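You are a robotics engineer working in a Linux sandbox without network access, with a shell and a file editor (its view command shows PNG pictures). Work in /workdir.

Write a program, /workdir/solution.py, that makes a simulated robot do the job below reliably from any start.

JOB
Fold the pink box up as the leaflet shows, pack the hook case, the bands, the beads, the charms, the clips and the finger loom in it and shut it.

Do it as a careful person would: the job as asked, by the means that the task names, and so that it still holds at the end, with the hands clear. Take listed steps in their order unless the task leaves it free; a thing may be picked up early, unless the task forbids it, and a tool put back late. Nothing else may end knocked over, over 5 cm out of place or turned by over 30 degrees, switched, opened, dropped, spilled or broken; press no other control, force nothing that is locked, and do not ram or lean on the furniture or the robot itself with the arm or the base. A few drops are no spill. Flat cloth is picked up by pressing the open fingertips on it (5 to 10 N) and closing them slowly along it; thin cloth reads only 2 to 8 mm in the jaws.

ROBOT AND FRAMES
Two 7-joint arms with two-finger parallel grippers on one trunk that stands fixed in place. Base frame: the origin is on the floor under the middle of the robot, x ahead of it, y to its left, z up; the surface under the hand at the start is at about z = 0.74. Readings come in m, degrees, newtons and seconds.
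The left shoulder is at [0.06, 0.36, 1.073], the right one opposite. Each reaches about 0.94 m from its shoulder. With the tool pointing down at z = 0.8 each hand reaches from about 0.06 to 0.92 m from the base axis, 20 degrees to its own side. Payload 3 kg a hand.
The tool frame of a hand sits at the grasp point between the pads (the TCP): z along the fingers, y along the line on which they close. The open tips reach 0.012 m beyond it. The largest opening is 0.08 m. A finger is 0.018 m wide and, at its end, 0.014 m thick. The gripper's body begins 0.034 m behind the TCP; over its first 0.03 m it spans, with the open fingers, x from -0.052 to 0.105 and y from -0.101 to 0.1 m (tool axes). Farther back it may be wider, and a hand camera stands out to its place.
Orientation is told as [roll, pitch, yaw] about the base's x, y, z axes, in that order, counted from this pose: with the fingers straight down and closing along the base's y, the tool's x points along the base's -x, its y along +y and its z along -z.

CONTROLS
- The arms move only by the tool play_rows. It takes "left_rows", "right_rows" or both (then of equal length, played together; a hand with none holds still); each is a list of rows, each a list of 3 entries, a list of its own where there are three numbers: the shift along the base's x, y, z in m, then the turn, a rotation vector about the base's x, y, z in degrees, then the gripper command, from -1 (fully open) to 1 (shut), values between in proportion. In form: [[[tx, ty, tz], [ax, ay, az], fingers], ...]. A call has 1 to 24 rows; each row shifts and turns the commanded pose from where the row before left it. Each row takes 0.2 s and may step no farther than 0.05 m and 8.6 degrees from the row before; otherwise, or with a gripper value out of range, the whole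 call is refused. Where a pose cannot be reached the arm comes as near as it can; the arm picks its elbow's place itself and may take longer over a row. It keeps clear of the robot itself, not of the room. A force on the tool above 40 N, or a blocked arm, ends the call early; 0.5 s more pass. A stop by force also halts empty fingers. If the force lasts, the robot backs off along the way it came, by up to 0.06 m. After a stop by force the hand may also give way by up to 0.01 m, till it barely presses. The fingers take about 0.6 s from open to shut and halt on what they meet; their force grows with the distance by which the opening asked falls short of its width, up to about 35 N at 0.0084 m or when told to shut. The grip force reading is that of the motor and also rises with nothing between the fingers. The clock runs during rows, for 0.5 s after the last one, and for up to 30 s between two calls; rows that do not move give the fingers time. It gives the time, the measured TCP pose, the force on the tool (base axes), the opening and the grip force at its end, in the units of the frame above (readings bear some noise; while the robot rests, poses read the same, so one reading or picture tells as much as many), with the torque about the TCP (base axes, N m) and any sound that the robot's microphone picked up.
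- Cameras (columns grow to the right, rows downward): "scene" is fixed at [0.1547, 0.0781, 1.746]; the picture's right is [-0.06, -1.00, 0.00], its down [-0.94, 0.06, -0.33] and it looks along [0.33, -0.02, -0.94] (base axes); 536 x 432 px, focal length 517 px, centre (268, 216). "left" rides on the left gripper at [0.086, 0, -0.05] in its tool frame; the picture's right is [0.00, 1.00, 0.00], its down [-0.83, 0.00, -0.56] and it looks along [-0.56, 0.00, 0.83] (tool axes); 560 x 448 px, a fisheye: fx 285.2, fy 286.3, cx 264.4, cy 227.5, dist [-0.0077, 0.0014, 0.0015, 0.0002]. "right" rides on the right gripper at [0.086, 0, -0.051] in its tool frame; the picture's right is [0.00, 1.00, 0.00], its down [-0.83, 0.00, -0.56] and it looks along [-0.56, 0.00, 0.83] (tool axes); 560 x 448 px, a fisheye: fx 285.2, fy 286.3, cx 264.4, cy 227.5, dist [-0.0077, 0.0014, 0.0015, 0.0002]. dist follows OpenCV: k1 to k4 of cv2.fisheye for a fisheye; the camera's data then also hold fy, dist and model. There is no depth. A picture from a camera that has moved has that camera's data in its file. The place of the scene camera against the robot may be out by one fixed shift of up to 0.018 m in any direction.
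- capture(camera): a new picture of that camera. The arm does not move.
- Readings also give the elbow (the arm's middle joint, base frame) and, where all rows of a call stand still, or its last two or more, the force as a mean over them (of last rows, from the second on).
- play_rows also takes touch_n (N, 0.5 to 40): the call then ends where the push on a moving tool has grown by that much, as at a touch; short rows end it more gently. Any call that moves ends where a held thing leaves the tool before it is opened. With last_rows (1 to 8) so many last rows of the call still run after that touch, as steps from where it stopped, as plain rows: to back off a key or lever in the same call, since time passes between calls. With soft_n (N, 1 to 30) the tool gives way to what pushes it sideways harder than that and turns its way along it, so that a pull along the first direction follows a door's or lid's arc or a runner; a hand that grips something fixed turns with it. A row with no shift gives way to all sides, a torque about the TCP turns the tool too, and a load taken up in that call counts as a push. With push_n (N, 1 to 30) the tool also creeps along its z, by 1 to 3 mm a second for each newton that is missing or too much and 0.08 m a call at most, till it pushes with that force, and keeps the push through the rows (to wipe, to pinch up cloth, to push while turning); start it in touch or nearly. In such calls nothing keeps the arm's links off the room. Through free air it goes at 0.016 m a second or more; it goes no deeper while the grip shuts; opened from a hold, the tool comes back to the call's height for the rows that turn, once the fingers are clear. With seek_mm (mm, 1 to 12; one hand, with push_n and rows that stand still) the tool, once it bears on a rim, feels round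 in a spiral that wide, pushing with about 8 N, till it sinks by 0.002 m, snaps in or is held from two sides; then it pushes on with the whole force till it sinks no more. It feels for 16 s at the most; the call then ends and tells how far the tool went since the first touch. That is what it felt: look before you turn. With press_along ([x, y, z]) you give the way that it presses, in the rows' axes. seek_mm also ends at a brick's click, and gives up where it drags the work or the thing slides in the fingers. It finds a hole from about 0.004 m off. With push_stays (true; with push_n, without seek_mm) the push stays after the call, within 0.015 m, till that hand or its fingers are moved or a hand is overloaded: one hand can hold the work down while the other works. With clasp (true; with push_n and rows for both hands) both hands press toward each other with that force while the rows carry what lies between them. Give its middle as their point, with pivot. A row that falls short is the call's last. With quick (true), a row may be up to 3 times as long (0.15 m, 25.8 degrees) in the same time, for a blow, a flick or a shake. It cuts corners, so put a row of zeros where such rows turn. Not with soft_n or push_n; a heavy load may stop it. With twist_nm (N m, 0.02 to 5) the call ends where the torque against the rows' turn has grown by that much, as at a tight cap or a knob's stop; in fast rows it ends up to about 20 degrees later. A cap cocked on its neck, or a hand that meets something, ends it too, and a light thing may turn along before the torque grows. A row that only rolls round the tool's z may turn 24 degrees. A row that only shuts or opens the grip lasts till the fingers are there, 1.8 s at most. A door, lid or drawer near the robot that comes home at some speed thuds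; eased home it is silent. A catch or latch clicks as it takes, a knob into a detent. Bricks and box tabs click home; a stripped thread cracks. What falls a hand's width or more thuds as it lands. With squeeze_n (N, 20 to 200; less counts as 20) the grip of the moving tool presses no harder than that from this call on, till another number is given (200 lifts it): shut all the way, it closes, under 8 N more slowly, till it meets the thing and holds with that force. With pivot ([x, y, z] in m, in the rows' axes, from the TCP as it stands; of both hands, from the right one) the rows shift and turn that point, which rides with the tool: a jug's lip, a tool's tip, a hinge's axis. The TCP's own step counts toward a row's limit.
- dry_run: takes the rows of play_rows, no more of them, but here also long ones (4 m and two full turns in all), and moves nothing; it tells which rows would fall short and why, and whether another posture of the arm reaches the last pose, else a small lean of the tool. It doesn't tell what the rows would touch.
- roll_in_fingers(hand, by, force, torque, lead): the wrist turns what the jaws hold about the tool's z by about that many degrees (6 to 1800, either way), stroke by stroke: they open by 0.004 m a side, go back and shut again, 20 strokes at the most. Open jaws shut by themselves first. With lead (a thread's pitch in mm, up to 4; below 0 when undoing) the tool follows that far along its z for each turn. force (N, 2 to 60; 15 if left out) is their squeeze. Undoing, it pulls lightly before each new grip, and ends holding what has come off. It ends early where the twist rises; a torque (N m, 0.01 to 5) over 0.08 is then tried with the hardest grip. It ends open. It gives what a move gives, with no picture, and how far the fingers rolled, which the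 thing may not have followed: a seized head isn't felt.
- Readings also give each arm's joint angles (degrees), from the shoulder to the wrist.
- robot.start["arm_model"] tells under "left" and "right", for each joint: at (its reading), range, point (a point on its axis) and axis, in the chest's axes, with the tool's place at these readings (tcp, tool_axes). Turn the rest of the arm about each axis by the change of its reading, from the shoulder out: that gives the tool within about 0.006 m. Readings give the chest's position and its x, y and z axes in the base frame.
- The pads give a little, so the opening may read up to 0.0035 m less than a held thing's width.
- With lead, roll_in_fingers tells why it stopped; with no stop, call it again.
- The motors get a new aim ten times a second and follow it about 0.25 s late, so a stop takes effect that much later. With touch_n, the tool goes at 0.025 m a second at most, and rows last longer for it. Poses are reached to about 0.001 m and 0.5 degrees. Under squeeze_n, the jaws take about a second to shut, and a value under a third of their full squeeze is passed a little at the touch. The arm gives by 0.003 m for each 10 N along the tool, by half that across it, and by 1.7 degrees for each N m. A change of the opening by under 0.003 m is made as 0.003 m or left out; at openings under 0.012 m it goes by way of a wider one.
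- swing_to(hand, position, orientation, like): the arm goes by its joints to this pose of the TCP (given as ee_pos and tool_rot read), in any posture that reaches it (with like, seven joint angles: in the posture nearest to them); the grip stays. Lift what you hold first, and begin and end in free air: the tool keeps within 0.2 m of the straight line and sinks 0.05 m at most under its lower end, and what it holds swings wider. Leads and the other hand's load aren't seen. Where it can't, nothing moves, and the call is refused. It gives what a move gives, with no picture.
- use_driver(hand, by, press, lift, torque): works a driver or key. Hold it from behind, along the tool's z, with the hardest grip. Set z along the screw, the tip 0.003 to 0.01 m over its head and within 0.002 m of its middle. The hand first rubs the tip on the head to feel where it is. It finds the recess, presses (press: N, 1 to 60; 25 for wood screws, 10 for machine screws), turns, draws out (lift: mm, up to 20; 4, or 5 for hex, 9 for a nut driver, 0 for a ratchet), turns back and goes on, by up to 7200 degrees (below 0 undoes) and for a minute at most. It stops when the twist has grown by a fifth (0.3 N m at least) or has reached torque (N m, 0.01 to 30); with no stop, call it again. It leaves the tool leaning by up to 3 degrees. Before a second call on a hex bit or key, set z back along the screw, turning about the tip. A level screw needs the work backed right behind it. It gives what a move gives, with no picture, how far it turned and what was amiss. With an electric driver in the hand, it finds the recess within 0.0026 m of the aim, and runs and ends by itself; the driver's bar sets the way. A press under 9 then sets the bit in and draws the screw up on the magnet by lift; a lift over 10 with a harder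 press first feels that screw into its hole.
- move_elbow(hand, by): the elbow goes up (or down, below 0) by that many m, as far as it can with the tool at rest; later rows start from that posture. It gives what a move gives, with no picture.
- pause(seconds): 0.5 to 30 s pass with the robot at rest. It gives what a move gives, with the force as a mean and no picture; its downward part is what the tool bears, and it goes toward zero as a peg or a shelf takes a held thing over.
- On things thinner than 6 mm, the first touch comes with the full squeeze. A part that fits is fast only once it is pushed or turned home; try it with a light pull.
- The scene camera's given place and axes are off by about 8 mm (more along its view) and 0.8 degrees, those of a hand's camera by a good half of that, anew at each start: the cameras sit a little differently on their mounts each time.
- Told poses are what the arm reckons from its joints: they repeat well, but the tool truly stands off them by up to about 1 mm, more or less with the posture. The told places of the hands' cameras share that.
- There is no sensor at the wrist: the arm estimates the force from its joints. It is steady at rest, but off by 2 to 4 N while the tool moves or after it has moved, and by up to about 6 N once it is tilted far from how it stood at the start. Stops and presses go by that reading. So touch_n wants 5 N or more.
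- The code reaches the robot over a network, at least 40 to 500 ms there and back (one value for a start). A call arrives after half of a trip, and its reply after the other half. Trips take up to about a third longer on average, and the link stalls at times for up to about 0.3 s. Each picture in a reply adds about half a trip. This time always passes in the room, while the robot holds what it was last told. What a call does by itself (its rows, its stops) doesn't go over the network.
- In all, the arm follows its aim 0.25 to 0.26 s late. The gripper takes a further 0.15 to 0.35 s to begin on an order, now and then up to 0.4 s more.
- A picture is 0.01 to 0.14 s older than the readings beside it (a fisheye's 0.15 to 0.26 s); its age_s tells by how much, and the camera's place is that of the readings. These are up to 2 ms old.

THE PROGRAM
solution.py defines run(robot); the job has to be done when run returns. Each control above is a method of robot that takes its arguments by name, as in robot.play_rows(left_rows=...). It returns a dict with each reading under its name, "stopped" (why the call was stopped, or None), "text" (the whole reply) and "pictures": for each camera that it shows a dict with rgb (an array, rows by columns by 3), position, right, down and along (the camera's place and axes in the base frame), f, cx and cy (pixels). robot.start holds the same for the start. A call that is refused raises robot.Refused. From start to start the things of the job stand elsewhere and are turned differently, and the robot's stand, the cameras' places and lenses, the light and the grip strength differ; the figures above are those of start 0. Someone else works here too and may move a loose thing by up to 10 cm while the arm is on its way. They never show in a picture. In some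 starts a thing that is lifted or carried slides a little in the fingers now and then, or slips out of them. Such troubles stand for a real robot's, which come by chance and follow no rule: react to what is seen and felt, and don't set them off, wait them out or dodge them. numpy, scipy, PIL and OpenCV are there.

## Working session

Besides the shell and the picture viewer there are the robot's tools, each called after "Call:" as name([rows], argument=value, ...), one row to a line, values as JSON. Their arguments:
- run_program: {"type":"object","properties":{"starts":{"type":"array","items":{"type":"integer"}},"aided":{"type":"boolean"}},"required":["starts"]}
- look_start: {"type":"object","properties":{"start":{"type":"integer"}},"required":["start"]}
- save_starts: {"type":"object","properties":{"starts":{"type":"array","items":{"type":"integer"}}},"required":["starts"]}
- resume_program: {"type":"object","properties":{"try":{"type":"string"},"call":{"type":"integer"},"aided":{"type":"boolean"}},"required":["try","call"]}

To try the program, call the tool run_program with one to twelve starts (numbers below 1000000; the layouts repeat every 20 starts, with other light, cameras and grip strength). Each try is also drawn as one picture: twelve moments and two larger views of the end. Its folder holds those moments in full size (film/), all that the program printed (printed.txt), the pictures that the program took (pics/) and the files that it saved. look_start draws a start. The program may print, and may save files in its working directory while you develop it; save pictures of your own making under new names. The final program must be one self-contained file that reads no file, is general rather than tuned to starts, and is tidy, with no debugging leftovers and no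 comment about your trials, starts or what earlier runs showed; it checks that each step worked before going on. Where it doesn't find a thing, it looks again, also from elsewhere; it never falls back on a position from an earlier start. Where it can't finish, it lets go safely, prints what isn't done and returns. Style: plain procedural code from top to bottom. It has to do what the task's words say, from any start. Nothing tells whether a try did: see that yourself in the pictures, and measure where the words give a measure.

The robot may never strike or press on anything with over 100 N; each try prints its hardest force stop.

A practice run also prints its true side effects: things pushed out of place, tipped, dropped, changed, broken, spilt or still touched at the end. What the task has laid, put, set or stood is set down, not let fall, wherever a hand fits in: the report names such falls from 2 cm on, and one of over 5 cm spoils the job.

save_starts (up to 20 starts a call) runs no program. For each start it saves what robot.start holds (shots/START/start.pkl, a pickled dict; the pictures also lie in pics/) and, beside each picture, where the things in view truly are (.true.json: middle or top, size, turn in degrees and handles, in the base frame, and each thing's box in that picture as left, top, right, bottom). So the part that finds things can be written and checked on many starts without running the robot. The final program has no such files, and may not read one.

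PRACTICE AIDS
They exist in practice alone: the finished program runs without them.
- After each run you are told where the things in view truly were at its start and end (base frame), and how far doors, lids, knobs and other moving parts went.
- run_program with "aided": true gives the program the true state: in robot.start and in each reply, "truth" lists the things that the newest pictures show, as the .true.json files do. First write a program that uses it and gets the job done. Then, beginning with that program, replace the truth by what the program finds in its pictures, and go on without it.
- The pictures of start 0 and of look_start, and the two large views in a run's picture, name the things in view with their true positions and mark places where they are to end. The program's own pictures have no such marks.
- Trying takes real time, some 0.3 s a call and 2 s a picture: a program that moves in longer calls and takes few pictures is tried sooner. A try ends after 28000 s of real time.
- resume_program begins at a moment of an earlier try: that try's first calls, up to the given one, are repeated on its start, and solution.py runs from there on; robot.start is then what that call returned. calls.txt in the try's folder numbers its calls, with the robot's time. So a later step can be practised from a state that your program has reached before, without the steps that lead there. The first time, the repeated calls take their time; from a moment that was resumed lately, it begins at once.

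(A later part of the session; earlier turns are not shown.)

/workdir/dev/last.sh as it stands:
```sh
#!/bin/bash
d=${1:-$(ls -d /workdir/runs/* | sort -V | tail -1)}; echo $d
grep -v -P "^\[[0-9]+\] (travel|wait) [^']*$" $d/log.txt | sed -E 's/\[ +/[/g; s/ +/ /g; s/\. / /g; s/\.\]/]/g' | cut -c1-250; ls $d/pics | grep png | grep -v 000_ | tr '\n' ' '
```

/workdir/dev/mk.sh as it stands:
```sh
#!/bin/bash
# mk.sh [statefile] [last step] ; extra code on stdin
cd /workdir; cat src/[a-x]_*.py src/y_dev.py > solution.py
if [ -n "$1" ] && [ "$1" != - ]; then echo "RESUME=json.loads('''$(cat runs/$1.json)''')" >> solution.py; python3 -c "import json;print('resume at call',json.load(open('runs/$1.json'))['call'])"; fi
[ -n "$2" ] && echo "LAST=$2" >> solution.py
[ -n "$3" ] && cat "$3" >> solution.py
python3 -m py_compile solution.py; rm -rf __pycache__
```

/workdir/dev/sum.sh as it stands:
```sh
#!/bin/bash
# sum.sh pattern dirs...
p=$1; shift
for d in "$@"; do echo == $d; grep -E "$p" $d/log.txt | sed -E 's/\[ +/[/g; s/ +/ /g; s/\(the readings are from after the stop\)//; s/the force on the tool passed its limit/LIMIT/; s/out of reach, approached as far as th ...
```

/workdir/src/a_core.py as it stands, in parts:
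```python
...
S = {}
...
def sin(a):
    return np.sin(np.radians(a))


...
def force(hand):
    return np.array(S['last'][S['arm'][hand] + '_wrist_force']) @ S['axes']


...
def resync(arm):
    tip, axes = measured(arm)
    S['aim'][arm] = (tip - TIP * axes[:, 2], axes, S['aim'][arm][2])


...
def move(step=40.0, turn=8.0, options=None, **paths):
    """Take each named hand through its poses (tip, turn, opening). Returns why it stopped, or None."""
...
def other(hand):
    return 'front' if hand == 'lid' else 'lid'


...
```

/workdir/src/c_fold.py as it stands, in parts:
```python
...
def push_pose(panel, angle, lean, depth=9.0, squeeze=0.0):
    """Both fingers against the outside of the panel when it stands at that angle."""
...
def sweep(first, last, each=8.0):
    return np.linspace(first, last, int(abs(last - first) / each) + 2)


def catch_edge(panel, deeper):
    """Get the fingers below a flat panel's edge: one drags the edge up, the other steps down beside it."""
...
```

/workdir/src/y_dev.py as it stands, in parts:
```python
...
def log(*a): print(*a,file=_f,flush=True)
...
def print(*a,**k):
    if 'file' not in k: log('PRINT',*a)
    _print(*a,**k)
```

View /workdir/view/m.png

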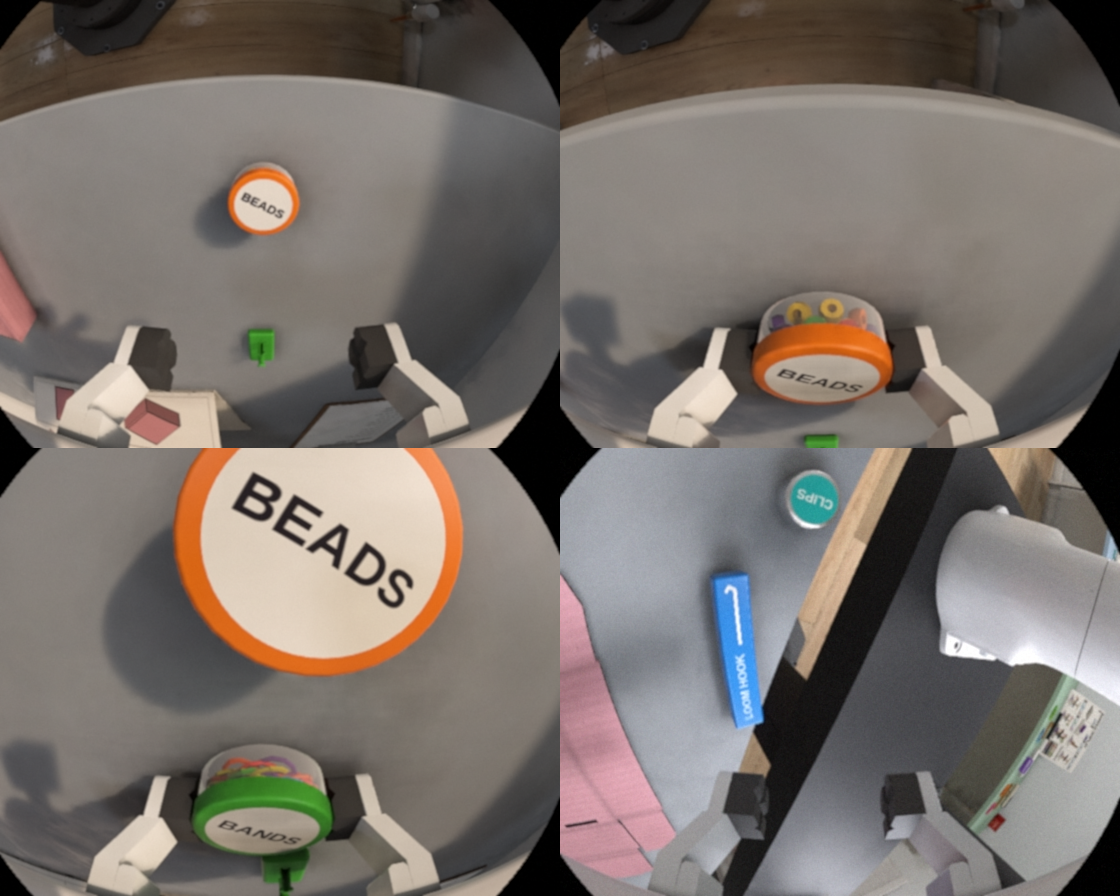

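```bash
cd /workdir; dev/sum.sh "PLACE|PRINT|END|MOVED|TILT|SHIFTED|passed its limit|out of reach|SWING" runs/081_*
```

```text
== runs/081_start301
PLACE [536. -35. 0.] edge 386.0 leaflet [855. -154.4 803.8 262.4] mirror 1
SWING left
SWING left
SWING right
[321] THING bands err [-0.5 -0.2] 0 floor 0 SHIFTED [-53.4 -53.3]
PRINT The box is folded, packed and shut.
END t=866 fasi=89 nesi=89 fafrea=90 nefrea=90 fabaea=90 nebaea=90 frwa=89 wato=88 inwa=91 bawa=87 li=94 fawi=93 newi=92 fl=86
== runs/081_start302
PLACE [399.9 -35. 0. ] edge 286.0 leaflet [589.9 -340.1 670. 72.1] mirror 1
SWING left
SWING left
PRINT The box is folded, packed and shut.
END t=693 fasi=90 nesi=90 fafrea=90 nefrea=90 fabaea=90 nebaea=90 frwa=89 wato=89 inwa=90 bawa=88 li=94 fawi=95 newi=92 fl=85
== runs/081_start303
PLACE [484. 35. 0.] edge 334.0 leaflet [798.8 5.4 704.3 414.6] mirror -1
SWING right
SWING right
PRINT Stopped: the beads cannot be picked up. Not done: packing, shutting the lid.
END t=714 fasi=89 nesi=89 fafrea=90 nefrea=90 fabaea=92 nebaea=93 frwa=89 wato=88 inwa=91 bawa=-0 li=0 fawi=94 newi=92 fl=44
== runs/081_start305
PLACE [536. -35. 0.] edge 386.0 leaflet [762.2 -302.8 806.1 114.8] mirror 1
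SWING left
SWING left
SWING right
PRINT The box is folded, packed and shut.
END t=716 fasi=89 nesi=89 fafrea=90 nefrea=90 fabaea=89 nebaea=89 frwa=89 wato=89 inwa=90 bawa=87 li=93 fawi=92 newi=90 fl=86
== runs/081_start306
PLACE [401.8 -35. 0. ] edge 236.0 leaflet [591.8 -20.8 635.7 396.8] mirror 1
[23] THING finger loom err [0.6 1. ] 1 floor 0 SHIFTED [82.8 -44.2]
PRINT The clips slipped out of the fingers.
SWING left
PRINT The box is folded, packed and shut.
END t=749 fasi=89 nesi=89 fafrea=90 nefrea=90 fabaea=90 nebaea=89 frwa=89 wato=88 inwa=91 bawa=87 li=94 fawi=92 newi=91 fl=86
== runs/081_start308
PLACE [534. -35. 0.] edge 384.0 leaflet [836.6 -104. 778.2 312. ] mirror 1
[29] THING clips err [0. -0.9] 0 floor 0 SHIFTED [6. -5.3]
SWING left
[289] raise_edge<crease_wing l[-119.4 197.1 1.5] F[0 0 -2] g20 ['stopped in row 3 (left hand): LIMIT at 40 N 
[308] raise_edge<crease_wing l[-109.1 196. 10.5] F[0 0 -1] g20 ['stopped in row 8 (right hand): LIMIT at 40 N 
PRINT The box is folded, packed and shut.
END t=880 fasi=89 nesi=89 fafrea=90 nefrea=90 fabaea=89 nebaea=89 frwa=89 wato=88 inwa=92 bawa=87 li=93 fawi=92 newi=94 fl=86
== runs/081_start309
PLACE [436. -35. 0.] edge 286.0 leaflet [674.7 -10.8 797.5 390.8] mirror 1
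SWING right
PRINT The box is folded, packed and shut.
END t=723 fasi=89 nesi=90 fafrea=90 nefrea=90 fabaea=89 nebaea=89 frwa=89 wato=89 inwa=90 bawa=87 li=93 fawi=93 newi=91 fl=87
== runs/081_start310
PLACE [430 -35 0] edge 236.0 leaflet [676. -102. 676. 318.] mirror 1
[48] THING charms err [-0.3 -0.4] 0 floor 0 SHIFTED [18.9 78.7]
SWING right
PRINT The box is folded, packed and shut.
END t=768 fasi=89 nesi=89 fafrea=90 nefrea=90 fabaea=89 nebaea=89 frwa=89 wato=88 inwa=92 bawa=87 li=93 fawi=91 newi=90 fl=87
== runs/081_start314
PLACE [534. -35. 0.] edge 384.0 leaflet [739.4 -32. 746.8 388. ] mirror 1
SWING left
SWING left
SWING right
PRINT The box is folded, packed and shut.
END t=889 fasi=90 nesi=90 fafrea=90 nefrea=90 fabaea=90 nebaea=90 frwa=89 wato=89 inwa=90 bawa=87 li=94 fawi=94 newi=90 fl=85
== runs/081_start315
PLACE [338.4 -35. 0. ] edge 234.0 leaflet [528.4 -194.8 651.2 206.8] mirror 1
SWING left
SWING left
SWING right
[137] ease_off<squeeze_sides f[104.8 0. 32.4] F[1 0 -1] g20 l[-100.6 -0.8 37.9] F[1 -1 0] g20 ['left hand OOR: row 8 (row 8: joint 2, 7 at its end (1 is at the shoulder); short by 0.007 m and 0.0 degrees)'] fas
SWING left
SWING right
[414] tuck_flap<close_lid f[0.4 -162.9 113. ] F[1 1 0] g50 ["right hand OOR: row 1 (row 1: the arm would meet the robot's body; short by 0.018 m and 1.0 degrees)"] bawa=91 li=56 |[0 -4 1] 0 0
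PRINT The box is folded, packed and shut.
END t=773 fasi=89 nesi=89 fafrea=90 nefrea=90 fabaea=90 nebaea=90 frwa=89 wato=85 inwa=94 bawa=87 li=92 fawi=92 newi=91 fl=87
== runs/081_start316
PLACE [436. -35. 0.] edge 286.0 leaflet [660. -120. 660. 300.] mirror 1
SWING left
SWING left
PRINT The box is folded, packed and shut.
END t=781 fasi=89 nesi=89 fafrea=90 nefrea=90 fabaea=89 nebaea=89 frwa=89 wato=89 inwa=90 bawa=87 li=93 fawi=92 newi=92 fl=86
== runs/081_start318
PLACE [430 35 0] edge 236.0 leaflet [682.3 -209.2 645.7 209.2] mirror -1
[36] THING hook case err [-2. 2.2] 2 floor 0 SHIFTED [-74. 30.5]
PRINT Stopped: the hook case cannot be picked up. Not done: laying the blank straight, raising the sides, folding the ears, rolling the front wall, folding the wings and the flap, packing, shutting the lid.
END t=96 nesi=-0 fafrea=0 nefrea=0 fabaea=0 nebaea=-0 frwa=0 wato=-0 inwa=-0 bawa=-0 li=0 fawi=0 newi=0 fl=-0
```

```bash
cd /workdir; dev/last.sh runs/081_start308 | awk -F'[][]' '$2>=272 && $2<=335' | cut -c1-200
```

```text
[272] travel<pictures f[0.1 -152.6 189.5] F[-1 -2 -1] g80 l[-1 199.9 189.1] F[1 0 -2] g79 |[0 0 2] 1 0
[273] cap right |[0 0 2] 1 0
[274] cap left |[0 0 2] 1 0
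[274] SEEN [534.6 -115.3 -0.7] 0.82 err [-1.4 0.7] -0.7 fawi=93/92
[275] travel<retire l[-91.6 485 169.5] F[1 -1 -2] g60 |[1 -1 2] 1 0
[276] travel<hold_down f[34.5 196.1 32.9] F[-1 -3 -1] g70 |[1 -1 2] 1 0
[277] travel<hold_down f[35.2 195.2 12.9] F[1 -5 1] g70 |[1 -1 2] 1 0
[278] hold_down<pin_beside f[36 196.2 7.1] F[-4 -6 19] g70 |[1 0 2] 1 0
[279] hold_down<pin_beside f[36 196.2 7.1] F[-5 -8 23] g70 |[1 0 2] 1 0
[280] travel<catch_edge l[-133.3 197.2 26.8] F[2 0 0] g20 |[1 0 2] 1 0
[281] travel<catch_edge l[-132.9 197.3 6.7] F[2 -1 1] g20 |[2 0 2] 1 0
[282] catch_edge<raise_edge l[-133 196.7 1.7] F[1 0 3] g20 |[2 0 2] 1 0
[283] catch_edge<raise_edge l[-133 196.5 1.5] F[1 2 7] g20 |[2 0 2] 1 0
[284] catch_edge<raise_edge l[-125.6 195.6 1.8] F[-12 2 8] g20 |[2 0 2] 1 0
[285] catch_edge<raise_edge l[-123.7 196.6 3.6] F[-6 -2 -2] g20 |[3 1 2] 1 0
[286] catch_edge<raise_edge l[-123.5 196.4 3.9] F[-7 0 -3] g20 |[3 1 2] 1 0
[287] catch_edge<raise_edge l[-123.5 196.8 4.6] F[-6 -2 -3] g20 |[3 1 2] 1 0
[288] catch_edge<raise_edge l[-118.6 197.1 6.2] F[-13 1 -3] g20 newi=11 |[5 0 2] -0 0
[289] raise_edge<crease_wing l[-119.4 197.1 1.5] F[0 0 -2] g20 ['stopped in row 3 (left hand): the force on the tool passed its limit at 40 N (the readings are from after the stop); the commanded pose
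[290] attempt<fold_lid_edges l[-119.4 196.9 16.4] F[-1 0 -3] g20 f[41 196.3 22.2] F[1 -4 -3] g70 |[6 0 2] -0 0
[291] travel<pictures f[0 -149.7 189.7] F[-1 -4 0] g80 l[0.4 200 190.7] F[0 -1 -2] g80 |[6 0 2] -0 0
[292] cap right |[6 0 2] -0 0
[293] cap left |[6 0 2] -0 0
[293] SEEN [539.5 -114.4 -1 ] 0.84 err [-1.5 0.6] -0.0 newi=1/1
[294] travel<retire l[-96.8 481.9 171 ] F[2 -1 -2] g60 |[1 -1 2] 0 0
[295] travel<hold_down f[34.3 198.5 32.6] F[-1 -3 1] g70 |[1 -1 2] 0 0
[296] travel<hold_down f[35.4 199.3 13.6] F[-1 -3 0] g70 |[1 -1 2] 0 0
[297] hold_down<pin_beside f[35.4 200 7.1] F[-2 -7 15] g70 |[1 0 2] 0 0
[298] hold_down<pin_beside f[35.4 200 7 ] F[-6 -10 25] g70 |[1 0 2] 0 0
[299] travel<catch_edge l[-131.8 195.5 28.4] F[0 -1 0] g20 |[2 0 2] 0 0
[300] travel<catch_edge l[-131.9 196.5 8.6] F[1 0 0] g20 |[2 0 2] 0 0
[301] catch_edge<raise_edge l[-131.7 196.7 2 ] F[0 -1 2] g20 |[2 0 2] 0 0
[302] catch_edge<raise_edge l[-131.6 196.8 1.8] F[0 -1 7] g20 |[2 0 2] 0 0
[303] catch_edge<raise_edge l[-124.6 196 1.8] F[-15 1 9] g19 |[3 1 2] 1 0
[304] catch_edge<raise_edge l[-122.7 196.8 2.7] F[-8 -1 -1] g20 |[5 1 2] 1 0
[305] catch_edge<raise_edge l[-122.5 197.1 4.2] F[-8 -2 -3] g20 |[5 1 2] 0 0
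[306] catch_edge<raise_edge l[-122.4 197.1 4.2] F[-8 -2 -2] g20 |[5 1 2] 0 0
[307] catch_edge<raise_edge l[-116.9 197 8.1] F[-13 0 -2] g20 newi=14 |[7 1 2] 0 0
[308] raise_edge<crease_wing l[-109.1 196 10.5] F[0 0 -1] g20 ['stopped in row 8 (right hand): the force on the tool passed its limit at 40 N (the readings are from after the stop); the commanded pose
[309] attempt<fold_lid_edges l[-110.1 195.7 26.3] F[-1 1 -2] g20 f[43.9 199.2 21.6] F[0 -2 -3] g70 newi=7 |[16 0 2] 0 0
[310] travel<pictures f[0.6 -150.6 189.7] F[1 -3 -1] g80 l[-0.3 200.1 190.9] F[0 0 0] g80 |[16 0 2] 0 0
[311] cap right |[16 0 2] 0 0
[312] cap left |[16 0 2] 0 0
[312] SEEN [554.9 -114.3 -1.5] 0.88 err [-1.1 0.7] -0.5 newi=9/7
[313] travel<retire l[-118.5 482 171 ] F[1 -1 -2] g60 |[1 -1 2] 1 0
[314] travel<hold_down f[35.7 197.9 32.6] F[0 -3 0] g70 |[1 -1 2] 1 0
[315] travel<hold_down f[35.1 197.4 13.5] F[1 -3 -2] g70 |[1 -1 2] 1 0
[316] hold_down<pin_beside f[36.3 198 7.2] F[-5 -7 15] g70 |[2 0 2] 1 0
[317] hold_down<pin_beside f[36.3 198 7 ] F[-8 -8 23] g70 |[2 0 2] 1 0
[318] travel<catch_edge l[-134.6 197.3 28.8] F[2 -1 0] g20 |[2 1 2] 1 0
[319] travel<catch_edge l[-134 197.7 9.2] F[0 -1 0] g20 |[2 1 2] 1 0
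[320] catch_edge<raise_edge l[-134.5 197.4 2 ] F[1 0 0] g20 |[2 1 2] 1 0
[321] catch_edge<raise_edge l[-133.9 197.2 2 ] F[1 -1 2] g20 |[2 1 2] 1 0
[322] catch_edge<raise_edge l[-125 196.4 2.2] F[-8 2 4] g19 |[3 1 2] 1 0
[323] catch_edge<raise_edge l[-123.8 196.5 1.9] F[-11 1 4] g20 |[4 1 2] 1 0
[324] catch_edge<raise_edge l[-122.9 196.9 3.7] F[-8 -1 -1] g20 |[5 1 2] 1 0
[325] catch_edge<raise_edge l[-122.2 196.7 5.6] F[-9 -2 -2] g20 |[5 1 2] 1 0
[326] catch_edge<raise_edge l[-122.2 196.7 5.6] F[-9 -2 -2] g20 |[5 1 2] 1 0
[327] catch_edge<raise_edge l[-116.9 197.2 8.5] F[-12 -1 -1] g20 newi=18 |[6 1 2] 1 0
[328] raise_edge<crease_wing l[-82.4 198.1 20.8] F[-7 0 -2] g20 newi=75 |[10 0 2] -0 0
[329] crease_wing<attempt l[-47 197.1 9.1] F[-6 2 8] g20 newi=166 |[10 0 2] -0 0
[330] wait<crease_wing newi=167 |[10 0 2] -0 0
[331] crease_wing<attempt l[-86.8 197.6 30.1] F[1 0 -1] g20 newi=95 |[9 0 2] -0 0
[332] unload<travel f[35.2 197.5 8.1] F[0 -5 -3] g70 newi=95 |[4 0 2] 1 0
[333] travel<pictures f[0.2 -150.3 189.2] F[1 -3 0] g80 l[0.7 199.7 190.3] F[1 1 -1] g80 newi=95 |[4 0 2] 1 0
[334] cap right newi=95 |[4 0 2] 1 0
[335] cap left newi=95 |[4 0 2] 1 0
[335] SEEN [558.1 -113.8 -1.8] 0.84 err [-0.9 0.2] -0.8 newi=96/95
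```

```bash
cd /workdir; python3 - <<'E'
import json
for l in open('runs/081_start308/joints.txt'):
    r=json.loads(l)
    if r['n'] in (278,279,280,281,282,283,284,285,286,287,288,289,290,305,306,307,308,309,325,326,327,328): print(r['n'],'L',r['left_joint angles'],r['left_wrist_force'],'R',r['right_joint angles'],r['right_wrist_force'])
E
dev/last.sh runs/081_start315 | awk -F'[][]' '$2>=395 && $2<=432' | cut -c1-200
```

```text
278 L [-103.2, 63.8, 98.8, 150.8, -69.3, 71.8, 46.1] [-0.1, 0.0, -1.9] R [3.1, 75.2, 53.9, 70.7, -41.1, 74.5, 55.2] [-3.6, -6.4, 19.0]
279 L [-103.2, 63.8, 98.8, 150.8, -69.3, 71.8, 46.1] [-0.2, 0.0, -1.9] R [3.1, 75.2, 53.9, 70.7, -41.1, 74.5, 55.1] [-5.2, -8.0, 23.2]
280 L [-40.3, 62.9, 69.1, 136.7, -78.0, 58.0, 91.2] [1.9, -0.5, -0.1] R [3.2, 75.2, 53.9, 70.5, -41.1, 74.5, 55.1] [-4.9, -9.9, 25.7]
281 L [-38.4, 63.9, 66.0, 135.5, -80.3, 56.5, 92.0] [2.0, -1.4, 0.6] R [3.2, 75.2, 53.8, 70.5, -41.1, 74.4, 55.1] [-4.4, -9.5, 25.3]
282 L [-37.9, 64.2, 65.1, 135.3, -81.1, 55.8, 92.2] [1.1, -0.2, 3.4] R [3.2, 75.2, 53.8, 70.5, -41.1, 74.4, 55.1] [-4.3, -9.3, 25.2]
283 L [-37.9, 64.2, 65.1, 135.3, -81.2, 55.7, 92.3] [0.7, 2.1, 6.8] R [3.2, 75.2, 53.8, 70.5, -41.1, 74.4, 55.1] [-4.2, -9.2, 25.0]
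284 L [-38.0, 65.2, 65.4, 134.0, -80.6, 56.6, 90.4] [-11.7, 2.3, 7.7] R [3.3, 75.2, 53.8, 70.5, -41.1, 74.4, 55.1] [-3.3, -8.5, 24.5]
285 L [-37.9, 66.2, 65.9, 132.3, -76.1, 58.6, 87.0] [-6.0, -1.7, -2.2] R [3.4, 75.2, 53.8, 70.3, -41.2, 74.3, 55.0] [1.0, -3.1, 18.1]
286 L [-37.8, 66.1, 65.9, 132.2, -76.0, 58.7, 87.0] [-6.8, 0.3, -2.7] R [3.4, 75.2, 53.8, 70.3, -41.2, 74.3, 55.0] [1.3, -3.1, 17.9]
287 L [-38.0, 66.0, 66.0, 132.3, -76.0, 58.6, 87.0] [-5.9, -2.2, -3.4] R [3.4, 75.2, 53.8, 70.3, -41.2, 74.3, 55.0] [1.5, -2.9, 17.8]
288 L [-38.5, 62.0, 65.1, 138.1, -94.6, 53.4, 96.1] [-12.9, 1.0, -2.6] R [3.4, 75.2, 53.6, 70.1, -41.3, 74.2, 55.1] [6.2, -2.6, 18.0]
289 L [-38.0, 62.1, 64.4, 138.0, -95.5, 53.2, 96.7] [0.4, -0.3, -1.5] R [3.4, 75.0, 53.5, 70.3, -41.2, 74.0, 55.1] [-0.7, -4.7, 1.8]
290 L [-39.3, 60.6, 66.5, 139.0, -93.4, 53.4, 95.9] [-0.6, -0.3, -2.9] R [2.9, 73.5, 54.0, 71.1, -40.4, 74.8, 55.3] [0.6, -4.3, -2.6]
305 L [-36.4, 62.4, 64.0, 132.2, -74.3, 55.0, 86.0] [-7.7, -2.0, -2.6] R [5.7, 75.1, 51.6, 67.2, -38.7, 74.6, 53.7] [2.1, -3.7, 21.7]
306 L [-36.4, 62.4, 64.0, 132.2, -74.3, 55.0, 86.0] [-7.7, -1.9, -2.5] R [5.7, 75.1, 51.6, 67.2, -38.8, 74.6, 53.7] [2.2, -3.6, 21.7]
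307 L [-36.7, 57.9, 63.1, 137.9, -94.2, 49.3, 96.9] [-12.9, 0.0, -2.0] R [5.8, 75.1, 51.5, 66.9, -38.9, 74.6, 53.6] [7.5, -4.2, 19.3]
308 L [-35.3, 55.8, 62.5, 138.3, -99.6, 48.8, 101.9] [0.1, -0.1, -1.0] R [5.7, 74.8, 51.2, 67.1, -38.8, 74.3, 53.6] [0.0, -4.0, 0.5]
309 L [-36.8, 53.9, 64.9, 139.5, -97.2, 48.8, 100.9] [-0.6, 1.1, -2.2] R [5.3, 73.4, 51.6, 67.7, -38.1, 75.2, 53.8] [0.4, -2.4, -3.0]
325 L [-32.5, 56.8, 60.4, 130.4, -69.0, 50.4, 82.1] [-8.7, -1.6, -2.3] R [8.2, 75.8, 49.2, 61.8, -36.3, 76.1, 51.2] [1.4, -4.2, 18.9]
326 L [-32.5, 56.8, 60.4, 130.4, -69.0, 50.4, 82.1] [-8.6, -1.6, -2.3] R [8.2, 75.8, 49.2, 61.8, -36.3, 76.1, 51.2] [1.5, -4.2, 19.0]
327 L [-32.2, 51.9, 58.5, 135.8, -89.5, 42.7, 93.7] [-12.0, -0.2, -1.2] R [8.2, 75.9, 49.1, 61.6, -36.3, 76.0, 51.3] [6.5, -1.7, 18.4]
328 L [-29.8, 48.0, 56.9, 135.2, -105.1, 42.0, 107.1] [-7.3, 0.6, -2.3] R [8.1, 75.8, 49.0, 61.6, -36.5, 75.9, 51.2] [9.3, -5.0, 16.6]
[395] cap left |[-1 0 1] 0 0
[395] STEP 7 t=692
[396] travel<hold_tray f[0.4 -72.8 78 ] F[0 1 0] g62 |[-1 0 1] 0 0
[397] travel<hold_tray f[0.5 -73.1 57.6] F[0 1 -1] g62 |[-1 0 1] 0 0
[398] hold_tray<raise_back f[0.1 -72.6 48.9] F[-2 0 20] g62 |[0 0 2] 0 0
[399] travel<raise_back l[-0.7 296.1 31.2] F[0 -2 2] g50 |[0 0 2] 0 0
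[400] travel<raise_back l[-0.8 295.8 11.1] F[0 1 2] g50 |[0 0 2] 0 0
[401] raise_back<attempt l[-0.4 268.1 18.9] F[1 1 -1] g50 fl=58 |[0 0 2] 0 0
[402] raise_back<attempt l[-0.7 78 187.3] F[0 0 0] g50 li=12 fl=50 |[0 0 1] 0 0
[403] raise_back<attempt l[-0.2 24.4 183 ] F[-1 1 2] g50 li=16 |[0 0 1] 0 0
[404] wait<raise_back li=16 |[0 0 1] 0 0
[405] raise_back<attempt l[-0.2 223.7 127.2] F[-1 0 3] g50 |[0 0 1] 0 0
[406] raise_back<attempt l[-0.1 248 127.5] F[0 -3 1] g50 |[0 0 1] 0 0
[407] cap right |[0 0 1] 0 0
[408] lower_lid<close_lid l[-0.7 258.5 46.1] F[0 2 1] g80 |[0 0 1] 0 0
[409] lower_lid<close_lid l[0.2 62.7 122.7] F[1 3 1] g80 li=25 |[0 0 2] 0 0
[410] lower_lid<close_lid l[-0.1 51.3 76.3] F[1 2 3] g80 bawa=91 li=42 |[0 0 1] 0 0
[411] lower_lid<close_lid f[0.6 -73.3 55.1] F[0 1 -2] g62 bawa=91 li=42 |[0 -1 1] 0 0
[412] lower_lid<close_lid f[0.4 -162.8 112.7] F[1 0 0] g62 l[-0 42.8 66.4] F[1 2 4] g80 bawa=91 li=56 |[0 -4 1] 0 0
[413] close_lid<attempt l[-0 42.7 66.3] F[1 2 3] g80 bawa=91 li=56 |[0 -4 1] 0 0
[414] tuck_flap<close_lid f[0.4 -162.9 113 ] F[1 1 0] g50 ["right hand out of reach, approached as far as the arm can: row 1 (row 1: the arm would meet the robot's body; short by 0.018 m and 1.0 degre
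[415] tuck_flap<close_lid f[0.8 -80.8 111.5] F[-1 -10 -3] g50 l[0.4 44.5 70.2] F[-2 11 9] g80 bawa=91 li=50 fl=61 |[0 -7 1] 0 0
[416] tuck_flap<close_lid f[0.8 -78.2 102 ] F[1 -7 -2] g50 l[0.5 43.8 69.3] F[-1 8 8] g80 bawa=91 li=51 fl=73 |[0 -7 1] 0 0
[417] tuck_flap<close_lid f[0.9 -74.1 90.4] F[0 -5 0] g50 l[0.3 42.4 68.2] F[0 5 6] g80 bawa=91 li=53 fl=87 |[0 -8 1] 0 0
[418] tuck_flap<close_lid f[0.8 -68 79.2] F[0 -4 -2] g50 l[0.4 40.9 67 ] F[-2 5 5] g80 bawa=91 li=56 fl=102 |[0 -8 1] 0 0
[419] tuck_flap<close_lid f[0.6 -63.8 71.9] F[0 -2 -2] g50 l[0.5 40.2 65.4] F[0 3 5] g80 bawa=91 li=58 fl=111 |[0 -8 1] 0 0
[420] tuck_flap<close_lid f[0.6 -63.5 64.6] F[0 -3 -3] g50 l[0.4 39 63.9] F[0 3 6] g80 bawa=90 li=61 fl=114 |[0 -8 1] 0 0
[421] tuck_flap<close_lid f[0.6 -64.2 57.9] F[-1 -1 -2] g50 l[0.2 38.7 62.1] F[0 3 5] g80 bawa=90 li=65 fl=114 |[0 -8 1] 0 0
[422] tuck_flap<close_lid f[0.5 -64.6 55 ] F[1 -1 -2] g50 l[0.1 38 61.5] F[0 3 4] g80 bawa=90 li=66 fl=114 |[0 -8 1] 0 0
[423] tuck_flap<close_lid l[0.9 37.1 55.4] F[0 3 4] g80 bawa=90 li=76 fl=125 |[0 -6 1] 0 0
[424] tuck_flap<close_lid f[-0.2 -124.6 70.3] F[1 0 -1] g50 bawa=89 li=78 fl=96 |[0 -6 1] 0 0
[425] tuck_flap<close_lid l[-0.2 34.3 47.5] F[1 0 3] g80 bawa=89 li=91 fl=88 |[0 -8 1] 0 0
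[426] wait<close_lid bawa=89 li=92 fl=88 |[0 -8 1] 0 0
[427] close_lid<attempt l[-0.2 38.4 65.7] F[-1 0 -1] g80 fabaea=90 bawa=87 li=92 fl=87 |[0 -8 1] 0 0
[428] travel<pictures f[0.5 -150.4 189.5] F[-1 0 -1] g80 l[-0.2 200.3 190.8] F[-2 -1 2] g80 bawa=87 li=92 fl=87 |[0 -8 1] 0 0
[429] cap right bawa=87 li=92 fl=87 |[0 -8 1] 0 0
[430] cap left bawa=87 li=92 fl=87 |[0 -8 1] 0 0
[431] travel<pictures f[-108.4 -20.2 129.3] F[0 0 0] g80 l[64.5 484 171.5] F[1 -1 -2] g59 li=92 fl=87 |[0 -8 1] 0 0
[432] cap right li=92 fl=87 |[0 -8 1] 0 0
```

```bash
cd /workdir; python3 - <<'E'
import re,glob,numpy as np
rows=[]
for f in sorted(glob.glob('runs/08[01]_*/log.txt')):
    L=open(f).read().split('\n')
    for i,l in enumerate(L):
        if re.match(r'\[\d+\] raise_edge<',l):
            p=L[i-1]
            def pf(s):
                m=re.search(r'([fl])\[\s*([-\d.]+)\s+([-\d.]+)\s+([-\d.]+)\s*\] F\[\s*(-?\d+)\s+(-?\d+)\s+(-?\d+)\]',s); return m[1],[float(x) for x in m.groups()[1:]]
            h,a=pf(p); _,b=pf(l)
            who=l.split('<')[1].split()[0]; key={'start_side':'fasi' if h=='f' else 'nesi','crease_wing':'fawi' if a[0]>0 else 'newi','raise_front':'frwa','crease_flap':'fl'}[who]
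            ang=re.search(r' '+key+r'=(-?\d+)',p); 
            bx=lambda s:[float(x) for x in re.search(r'\|\[\s*(-?\d+)\s+(-?\d+)',s).groups()]
            sl=np.subtract(bx(l),bx(p))
            rows.append((key,f.split('start')[1][:3],a[2],int(ang[1]) if ang else -1,max(abs(a[3]),abs(a[4])),np.abs(sl).max(),'STOP' if 'limit' in l else ''))
W={'fasi':47.1,'nesi':47.1,'fawi':38.6,'newi':38.6,'frwa':99.7,'fl':38.1}
for k in W:
    print(k,' '.join(f"{r[1]}:d{W[k]*np.sin(np.radians(r[3]))-r[2]:.0f},F{r[4]:.0f},s{r[5]:.0f}{r[6]}" for r in rows if r[0]==k))
E
```

```text
fasi 220:d2,F16,s1 227:d2,F15,s0 231:d3,F12,s0 232:d3,F15,s0 233:d3,F15,s0 244:d1,F16,s0 301:d3,F14,s1 302:d4,F16,s0 303:d3,F14,s0 305:d3,F15,s0 306:d3,F15,s0 308:d1,F12,s0 309:d2,F13,s1 310:d3,F14,s0 314:d3,F14,s0 315:d4,F15,s0 316:d2,F14,s1
nesi 220:d3,F15,s0 227:d3,F13,s1 231:d3,F12,s1 232:d3,F13,s1 233:d2,F13,s0 244:d1,F14,s1 301:d3,F11,s0 302:d2,F9,s0 303:d3,F15,s1 305:d3,F12,s0 306:d3,F12,s1 308:d3,F11,s0 309:d2,F13,s0 310:d3,F12,s0 314:d3,F17,s0 315:d7,F12,s0 316:d3,F14,s0
fawi 220:d0,F14,s1 227:d2,F15,s0 231:d2,F15,s0 232:d2,F15,s0 233:d3,F13,s0 244:d3,F15,s0 301:d2,F16,s0 302:d2,F16,s0 303:d3,F9,s0 305:d3,F14,s0 306:d1,F16,s0 308:d3,F12,s0 309:d2,F13,s0 310:d2,F16,s0 314:d1,F13,s0 315:d1,F14,s0 316:d2,F15,s0
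newi 220:d2,F15,s5 227:d2,F14,s1 231:d3,F11,s0 232:d3,F11,s0 232:d3,F14,s3 233:d4,F9,s0 244:d3,F12,s2 301:d3,F14,s2 302:d2,F12,s1 303:d3,F13,s1 305:d3,F13,s1 306:d3,F15,s0 308:d1,F13,s1STOP 308:d1,F13,s9STOP 308:d3,F12,s4 309:d3,F12,s0 310:d3,F13,s0 314:d2,F10,s5 315:d4,F12,s1 316:d3,F12,s0
frwa 220:d-12,F14,s0 227:d-12,F14,s0 231:d-12,F10,s0 232:d-12,F15,s1 233:d-12,F12,s0 244:d-12,F14,s1 301:d-11,F14,s0 302:d-11,F14,s0 303:d-12,F12,s0 305:d-11,F18,s0 306:d-12,F17,s0 308:d-10,F19,s1 309:d-12,F12,s1 310:d-12,F17,s0 314:d-13,F11,s0 315:d-12,F13,s0 316:d-12,F17,s0
fl 220:d3,F17,s1 227:d2,F17,s0 231:d3,F15,s0 232:d2,F17,s0 233:d2,F21,s1 244:d3,F17,s0 301:d3,F13,s1 302:d1,F20,s1 303:d3,F21,s0 305:d2,F19,s0 306:d3,F20,s1 308:d3,F12,s0 309:d2,F17,s1 310:d4,F19,s0 314:d2,F19,s0 315:d3,F17,s0 316:d4,F18,s0
```

```bash
cd /workdir; cat > /tmp/x1.py <<'E'
DEPTH=4.0
def raise_edge(panel, angle):
    hand, lean = panel['hand'], panel['lean']
    found = catch_edge(panel, 0)
    first = np.degrees(21 / panel['width'])
    for a in sweep(first, angle):
        move(step=7, **{hand: [push_pose(found, a, np.interp(a, [30, 100], [5, lean]), np.interp(a,[45,85],[DEPTH,7]), 3)]})
        log('  a',round(a), force(other(hand)))
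    resync(S['arm'][hand])
    return found
E
dev/mk.sh 081_start308/state5 5 /tmp/x1.py; grep -n "resume" runs/081_start308/calls.txt | head -3; head -3 runs/081_start308/calls.txt; grep "STEP" runs/081_start308/log.txt
```

```text
resume at call 245
1 3.5 s swing_to
2 7.1 s swing_to
3 9.1 s play_rows
[0] STEP 0 t=0
[14] STEP 1 t=20
[112] STEP 2 t=172
[160] STEP 3 t=272
[202] STEP 4 t=358
[245] STEP 5 t=444
[354] STEP 6 t=652
[446] STEP 7 t=798
```

Call:
resume_program(try="081_start308", call=245, aided=true)

```text
start 308: the program ran to its end; ended at 720 s after 169 calls; force stops 0; side effects: none; picture: runs/082_start308/film.png
truly, at the start (base frame, m): pink box middle [0.604, -0.026, 0.741], turned -16.0 degrees; hook case middle [0.732, -0.243, 0.748], turned -72.0 degrees; pink box inside top [0.605, -0.024, 0.743], turned -16.0 degrees; bands middle [0.444, 0.082, 0.75], turned 131.0 degrees; beads middle [0.495, 0.386, 0.75], turned 154.0 degrees; charms middle [0.553, 0.284, 0.75], turned -47.0 degrees; clips middle [0.494, -0.248, 0.748], turned -36.0 degrees; finger loom middle [0.421, -0.082, 0.751], turned 52.0 degrees; pink box inner wall middle [0.564, -0.169, 0.741], turned to 0.0 degrees (shut 90.0, open 0.0); pink box wall top middle [0.571, -0.143, 0.741], turned to -0.0 degrees (shut 90.0, open 0.0); pink box left lid wing middle [0.564, 0.181, 0.741], turned to 0.0 degrees (shut 90.0, open 0.0); pink box front wall middle [0.578, -0.118, 0.741], turned to -0.0 degrees (shut 90.0, open 0.0); pink box left front ear middle [0.477, -0.091, 0.741], turned to -0.0 degrees (shut 90.0, open 0.0); pink box lid flap middle [0.678, 0.235, 0.741], turned to 0.0 degrees (shut 90.0, open 0.0); pink box left back ear middle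 [0.529, 0.094, 0.741], turned to 0.0 degrees (shut 90.0, open 0.0); pink box lid middle [0.654, 0.152, 0.741], turned to 0.0 degrees (shut 90.0, open 0.0)
truly, at the end (base frame, m): pink box middle [0.541, -0.113, 0.742], turned 1.0 degrees; hook case middle [0.676, -0.3, 0.748], turned -180.0 degrees; pink box inside top [0.541, -0.111, 0.743], turned 1.0 degrees; bands middle [0.659, 0.32, 0.75], turned 131.0 degrees; beads middle [0.495, 0.386, 0.75], turned 154.0 degrees; charms middle [0.599, 0.38, 0.75], turned -47.0 degrees; clips middle [0.48, -0.34, 0.748], turned -36.0 degrees; finger loom middle [0.558, -0.319, 0.751], turned 0.0 degrees; pink box left front ear middle [0.489, -0.182, 0.765], turned to 89.6 degrees (shut 90.0, open 0.0); pink box wall top middle [0.542, -0.181, 0.789], turned to 87.7 degrees (shut 90.0, open 0.0); pink box front wall middle [0.542, -0.184, 0.765], turned to 89.4 degrees (shut 90.0, open 0.0); pink box inner wall middle [0.542, -0.177, 0.766], turned to 91.5 degrees (shut 90.0, open 0.0); pink box lid flap middle [0.537, 0.158, 0.742], turned to 0.2 degrees (shut 90.0, open 0.0); pink box left side middle [0.459, -0.114, 0.765], turned to 89.1 degrees (shut 90.0, open 0.0); pink box left lid wing middle [0.444, 0.074, 0.742], turned to 0.9 degrees (shut 90.0, open 0.0); pink box right side middle [0.623, -0.112, 0.765], turned to 89.1 degrees (shut 90.0, open 0.0)
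truly, parts that move: pink box inner wall turns from 90 (shut) to 0 (open) degrees: 0 at the start, 0 to 108.9 on the way, 91.5 at the end; pink box wall top turns from 90 (shut) to 0 (open) degrees: -0 at the start, -0.3 to 98 on the way, 87.7 at the end; pink box left lid wing turns from 90 (shut) to 0 (open) degrees: 0 at the start, 0 to 13.5 on the way, 0.9 at the end; pink box front wall turns from 90 (shut) to 0 (open) degrees: -0 at the start, -0 to 91 on the way, 89.4 at the end; pink box left front ear turns from 90 (shut) to 0 (open) degrees: -0 at the start, -27.8 to 150.4 on the way, 89.6 at the end; pink box lid flap turns from 90 (shut) to 0 (open) degrees: 0 at the start, 0 to 0.2 on the way, 0.2 at the end; pink box left back ear turns from 90 (shut) to 0 (open) degrees: 0 at the start, -27.8 to 163.6 on the way, 92.4 at the end; pink box lid turns from 90 (shut) to 0 (open) degrees: 0 at the start, 0 to 0.3 on the way, 0 at the end
Stopped: the near wing does not stay upright. Not done: folding the wings and the flap, packing, shutting the lid.
```

```bash
cd /workdir; dev/last.sh | grep -E "raise_edge|^ a|SEEN|PRINT" | paste -sd' ' | sed -E 's/ (\[[0-9]+\])/\n\1/g' | cut -c1-150
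```

```text
[253] SEEN [535.2 -114.3 -0.9] 0.83 err [-0.8 0.7] -0.9 
[261] catch_edge<raise_edge l[134.3 198.9 1.7] F[0 0 2] g20 |[1 -1 2] 1 0
[262] catch_edge<raise_edge l[134.3 199 1.6] F[0 0 4] g20 |[1 -1 2] 1 0
[263] catch_edge<raise_edge l[125.2 200 1.8] F[11 -1 1] g20 |[1 -1 2] 1 0
[264] catch_edge<raise_edge l[124.6 200.3 7.1] F[10 1 -4] g20 fawi=6 |[2 0 2] 1 0
[265] catch_edge<raise_edge l[123.9 200.8 9 ] F[11 0 -5] g20 fawi=9 |[2 0 2] 1 0
[266] catch_edge<raise_edge l[120.3 200 9.1] F[12 0 -2] g20 fawi=18 |[0 1 2] 1 0
[267] raise_edge<crease_wing l[118.7 199.8 14.1] F[9 0 -3] g20 fawi=26 |[0 1 2] 1 0  a 31 [-3.8 -7.9 27.2]
[268] raise_edge<crease_wing l[116.1 199.9 18.8] F[10 1 -1] g20 fawi=34 |[0 1 2] 1 0  a 39 [-3.7 -8.4 27 ]
[269] raise_edge<crease_wing l[112.9 199.9 22.5] F[9 2 0] g20 fawi=42 |[0 1 2] 1 0  a 46 [-3.8 -7.5 26.9]
[270] raise_edge<crease_wing l[108.6 199 25.2] F[11 2 0] g20 fawi=50 |[0 1 2] 1 0  a 54 [-3.7 -7.9 27.3]
[271] raise_edge<crease_wing l[104.6 199.1 26.4] F[8 1 0] g20 fawi=57 |[0 1 2] 1 0  a 62 [-3.5 -7.1 27 ]
[272] raise_edge<crease_wing l[98.6 198.5 27.6] F[8 -1 -1] g20 fawi=66 |[0 1 2] 1 0  a 69 [-3.6 -7.4 26.9]
[273] raise_edge<crease_wing l[93.9 198.3 29.5] F[6 -2 -4] g20 fawi=73 |[0 1 2] 1 0  a 77 [-3.7 -7.9 27.9]
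[274] raise_edge<crease_wing l[90 199.2 29.9] F[7 -1 -2] g20 fawi=80 |[0 1 2] 1 0  a 85 [-3.6 -7.6 27.4]
[275] raise_edge<crease_wing l[85.8 198.2 30.4] F[7 0 -1] g20 fawi=88 |[0 1 2] 1 0  a 92 [-3.5 -6.9 27 ]
[276] raise_edge<crease_wing l[81.6 198.5 30.1] F[6 -2 -1] g20 fawi=95 |[0 1 2] 1 0  a 100 [-3.6 -6.8 27.5]
[283] SEEN [534.7 -113.4 -0.7] 0.83 err [-0.3 0.6] -0.7 fawi=94/94
[291] catch_edge<raise_edge l[-134.9 195.7 1.8] F[0 3 6] g20 |[1 0 2] 1 0
[292] catch_edge<raise_edge l[-134.9 195.7 1.8] F[0 3 6] g20 |[1 0 2] 1 0
[293] catch_edge<raise_edge l[-126.1 195.6 1.9] F[-9 0 4] g20 |[1 0 2] 1 0
[294] catch_edge<raise_edge l[-125.3 195.5 1.9] F[-12 1 6] g20 |[2 0 2] 1 0
[295] catch_edge<raise_edge l[-124.2 196.1 3 ] F[-9 -2 -3] g20 |[3 0 2] 1 0
[296] catch_edge<raise_edge l[-123.9 196.1 4.8] F[-9 -2 -4] g20 |[3 0 2] 1 0
[297] catch_edge<raise_edge l[-123.9 196.1 4.8] F[-8 -2 -3] g20 |[3 0 2] 1 0
[298] catch_edge<raise_edge l[-119.1 196.7 7 ] F[-12 1 -3] g20 newi=13 |[6 1 2] 1 0
[299] raise_edge<crease_wing l[-120.1 197.4 1.7] F[-1 0 -1] g20 newi=5 |[6 1 2] 1 0  a 31 [5.5 -4 21 ]
[300] raise_edge<crease_wing l[-116.4 197 5.7] F[0 0 -2] g20 |[5 0 2] 1 0  a 39 [5.3 -3.4 20.4]
[301] raise_edge<crease_wing l[-113.6 197 9.9] F[0 1 -2] g20 |[5 0 2] 1 0  a 46 [5.5 -4.5 21.2]
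[302] raise_edge<crease_wing l[-109.4 197 11.8] F[-1 1 -2] g20 |[5 0 2] 1 0  a 54 [5.5 -4.9 21.2]
[303] raise_edge<crease_wing l[-104.9 197.2 13.6] F[-2 0 -2] g20 |[5 0 2] 1 0  a 62 [4.9 -3.9 20.8]
[304] raise_edge<crease_wing l[-100.7 197.3 15.4] F[-2 1 -2] g20 |[5 0 2] 1 0  a 69 [4.9 -4.3 21.5]
[305] raise_edge<crease_wing l[-97 197.2 18.7] F[-1 2 -2] g20 |[5 0 2] 1 0  a 77 [5.4 -3.4 20.1]
[306] raise_edge<crease_wing l[-92.9 196.9 18.9] F[-1 1 -1] g20 |[5 0 2] 1 0  a 85 [5 -4.6 21.2]
[307] raise_edge<crease_wing l[-87.5 197.5 19 ] F[-1 0 -1] g20 |[5 0 2] 1 0  a 92 [5.4 -3.5 20.5]
[308] raise_edge<crease_wing l[-83.8 197 19 ] F[-2 1 -2] g20 |[5 0 2] 1 0  a 100 [4.9 -4.4 21 ]
[315] SEEN [535.7 -113 -0.4] 0.82 err [-1.3 -0 ] -0.4 newi=2/1
[323] catch_edge<raise_edge l[-132.5 198.1 1.8] F[-1 3 4] g19 |[2 0 2] 0 0
[324] catch_edge<raise_edge l[-132.5 198 1.8] F[-1 3 4] g19 |[2 0 2] 0 0
[325] catch_edge<raise_edge l[-124.8 197.2 1.7] F[-12 2 6] g19 |[3 1 2] 0 0
[326] catch_edge<raise_edge l[-123 197.3 3.5] F[-6 -1 -2] g20 |[5 1 2] 0 0
[327] catch_edge<raise_edge l[-122.7 197.7 4.7] F[-8 -1 -2] g20 |[5 1 2] 0 0
[328] catch_edge<raise_edge l[-122.6 197.8 4.7] F[-8 -1 -2] g20 |[5 1 2] 0 0
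[329] catch_edge<raise_edge l[-117.5 198.3 6.9] F[-13 2 -2] g20 newi=14 |[7 1 2] 0 0
[330] raise_edge<crease_wing l[-118.5 198.4 3 ] F[-2 0 -2] g20 newi=7 |[7 1 2] 0 0  a 31 [7 -3.5 18.6]
[331] raise_edge<crease_wing l[-115.3 198.8 7.6] F[0 0 -2] g20 |[7 1 2] 0 0  a 39 [6.5 -3.7 18.5]
[332] raise_edge<crease_wing l[-112.2 199 11.1] F[0 0 -2] g20 |[7 1 2] 0 0  a 46 [6.8 -3.3 18.2]
[333] raise_edge<crease_wing l[-108.4 198.6 12.8] F[0 1 -2] g20 |[7 1 2] 0 0  a 54 [6.7 -2.8 18.1]
[334] raise_edge<crease_wing l[-104.3 199.5 15.2] F[0 2 -2] g20 |[7 1 2] 0 0  a 62 [6.5 -4.4 19 ]
[335] raise_edge<crease_wing l[-99.5 199.3 16.8] F[-1 0 -2] g20 |[7 1 2] 0 0  a 69 [6.5 -3.8 18.4]
[336] raise_edge<crease_wing l[-95.9 199 20.3] F[-1 0 -1] g20 |[7 1 2] 0 0  a 77 [6.2 -4.6 19.5]
[337] raise_edge<crease_wing l[-91.3 198.5 20.2] F[-1 0 -1] g20 |[7 1 2] 0 0  a 85 [6 -3.8 18.8]
[338] raise_edge<crease_wing l[-87.3 198.7 20.8] F[-1 0 -2] g20 |[7 1 2] 0 0  a 92 [6.3 -3.6 18.7]
[339] raise_edge<crease_wing l[-82.8 198.9 20.2] F[-1 1 -1] g20 |[7 1 2] 0 0  a 100 [6 -3.8 18.8]
[346] SEEN [537.3 -113.2 -0.2] 0.81 err [-0.7 0.8] -0.2 newi=1/1
[354] catch_edge<raise_edge l[-132.1 196.8 1.9] F[1 -1 2] g20 |[2 0 2] 0 0
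[355] catch_edge<raise_edge l[-132.1 196.9 1.7] F[-1 -1 6] g20 |[2 0 2] 0 0
[356] catch_edge<raise_edge l[-125.1 196.7 1.8] F[-15 2 10] g19 |[3 1 2] 0 0
[357] catch_edge<raise_edge l[-122.8 197 3.4] F[-9 0 -2] g20 |[5 1 2] 0 0
[358] catch_edge<raise_edge l[-122.6 197 3.6] F[-9 0 -2] g20 |[5 1 2] 0 0
[359] catch_edge<raise_edge l[-122.6 197 3.6] F[-9 0 -2] g20 |[5 1 2] 0 0
[360] catch_edge<raise_edge l[-120.7 197.4 8.7] F[-11 -1 -3] g20 ['left hand out of reach, approached as far as the arm can: row 5 (row 5: the arm wou
[361] raise_edge<crease_wing l[-107.8 197.9 15.6] F[1 -1 -2] g20 |[8 0 2] 0 0  a 31 [4.9 -2 20 ]
[362] raise_edge<crease_wing l[-106.4 197.2 19.2] F[0 -1 -2] g20 |[8 0 2] 0 0  a 39 [4.6 -2.5 20 ]
[363] raise_edge<crease_wing l[-103.1 197.4 22.8] F[0 -1 -2] g20 |[8 0 2] 0 0  a 46 [4.2 -3.4 21 ]
[364] raise_edge<crease_wing l[-99.1 197.4 25.2] F[-2 1 -2] g20 |[8 0 2] 0 0  a 54 [4.2 -2.2 20.1]
[365] raise_edge<crease_wing l[-94.4 197.5 27.9] F[-2 0 -2] g20 |[8 0 2] 0 0  a 62 [4.3 -2 20 ]
[366] raise_edge<crease_wing l[-90.3 197.5 28.7] F[-1 0 -2] g20 |[8 0 2] 0 0  a 69 [4.3 -3.2 20.8]
[367] raise_edge<crease_wing l[-86.4 197.4 31.8] F[-1 0 -2] g20 |[8 0 2] 0 0  a 77 [4.3 -1.9 19.6]
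[368] raise_edge<crease_wing l[-81.6 197.8 32.5] F[-2 1 -1] g20 |[8 0 2] 0 0  a 85 [4.1 -2.1 20.2]
[369] raise_edge<crease_wing l[-77.8 197.5 32.4] F[-2 1 -1] g20 |[8 0 2] 0 0  a 92 [4.1 -2.9 20.5]
[370] raise_edge<crease_wing l[-73.2 198 32.1] F[-1 1 0] g20 |[8 0 2] 0 0  a 100 [4.2 -2.1 20.1]
[381] SEEN [538.6 -113 0.1] 0.79 err [-1.4 0 ] -0.9 newi=2/0
[389] catch_edge<raise_edge l[-132.6 196.5 1.9] F[0 -2 1] g20 |[2 0 2] 1 0
[390] catch_edge<raise_edge l[-132.6 196.6 1.7] F[-2 0 7] g20 |[2 0 2] 1 0
[391] catch_edge<raise_edge l[-125.5 195.9 1.8] F[-12 1 7] g20 |[2 1 2] 1 0
[392] catch_edge<raise_edge l[-123.2 197.1 5.2] F[-7 -1 -3] g20 |[4 1 2] 1 0
[393] catch_edge<raise_edge l[-123 197 5.5] F[-7 0 -3] g20 |[4 1 2] 1 0
[394] catch_edge<raise_edge l[-123 197 5.5] F[-7 0 -3] g20 |[4 1 2] 1 0
[395] catch_edge<raise_edge l[-117.6 197.7 5.9] F[-12 1 -2] g20 newi=12 |[6 1 2] -0 0
[396] raise_edge<crease_wing l[-119.6 198.1 7.1] F[0 0 -2] g20 |[6 1 2] -0 0  a 31 [7.9 -2.9 19 ]
[397] raise_edge<crease_wing l[-117.6 197.5 10.3] F[0 0 -2] g20 |[6 1 2] -0 0  a 39 [7.7 -4.1 19.4]
[398] raise_edge<crease_wing l[-114.3 197.8 13.8] F[-1 0 -2] g20 |[6 1 2] -0 0  a 46 [7.3 -4.3 19.6]
[399] raise_edge<crease_wing l[-110.4 197.9 16.6] F[-1 -1 -1] g20 |[6 1 2] -0 0  a 54 [7.5 -4.7 19.7]
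[400] raise_edge<crease_wing l[-106.1 197.4 18.4] F[-1 0 -1] g20 |[6 1 2] -0 0  a 62 [7.4 -4.7 19.4]
[401] raise_edge<crease_wing l[-101.9 198 19.7] F[-1 0 -1] g20 |[6 1 2] -0 0  a 69 [7.3 -4.1 19.4]
[402] raise_edge<crease_wing l[-98.2 197.7 23 ] F[-2 1 -3] g20 |[6 1 2] -0 0  a 77 [7.2 -4.1 19.1]
[403] raise_edge<crease_wing l[-93 197.9 23.2] F[-3 1 -2] g20 |[6 1 2] -0 0  a 85 [7.2 -4.1 19.5]
[404] raise_edge<crease_wing l[-89.4 198 23.3] F[-2 1 -2] g20 |[6 1 2] -0 0  a 92 [6.9 -3.9 19.6]
[405] raise_edge<crease_wing l[-84.9 198 22.8] F[-2 1 -2] g20 |[6 1 2] -0 0  a 100 [7.1 -4.6 19.9]
[412] SEEN [539.9 -112.1 0.2] 0.83 err [-1.1 0.9] -0.8 newi=2/1 PRINT Stopped: the near wing does not stay upright Not done: folding the wings and the
```

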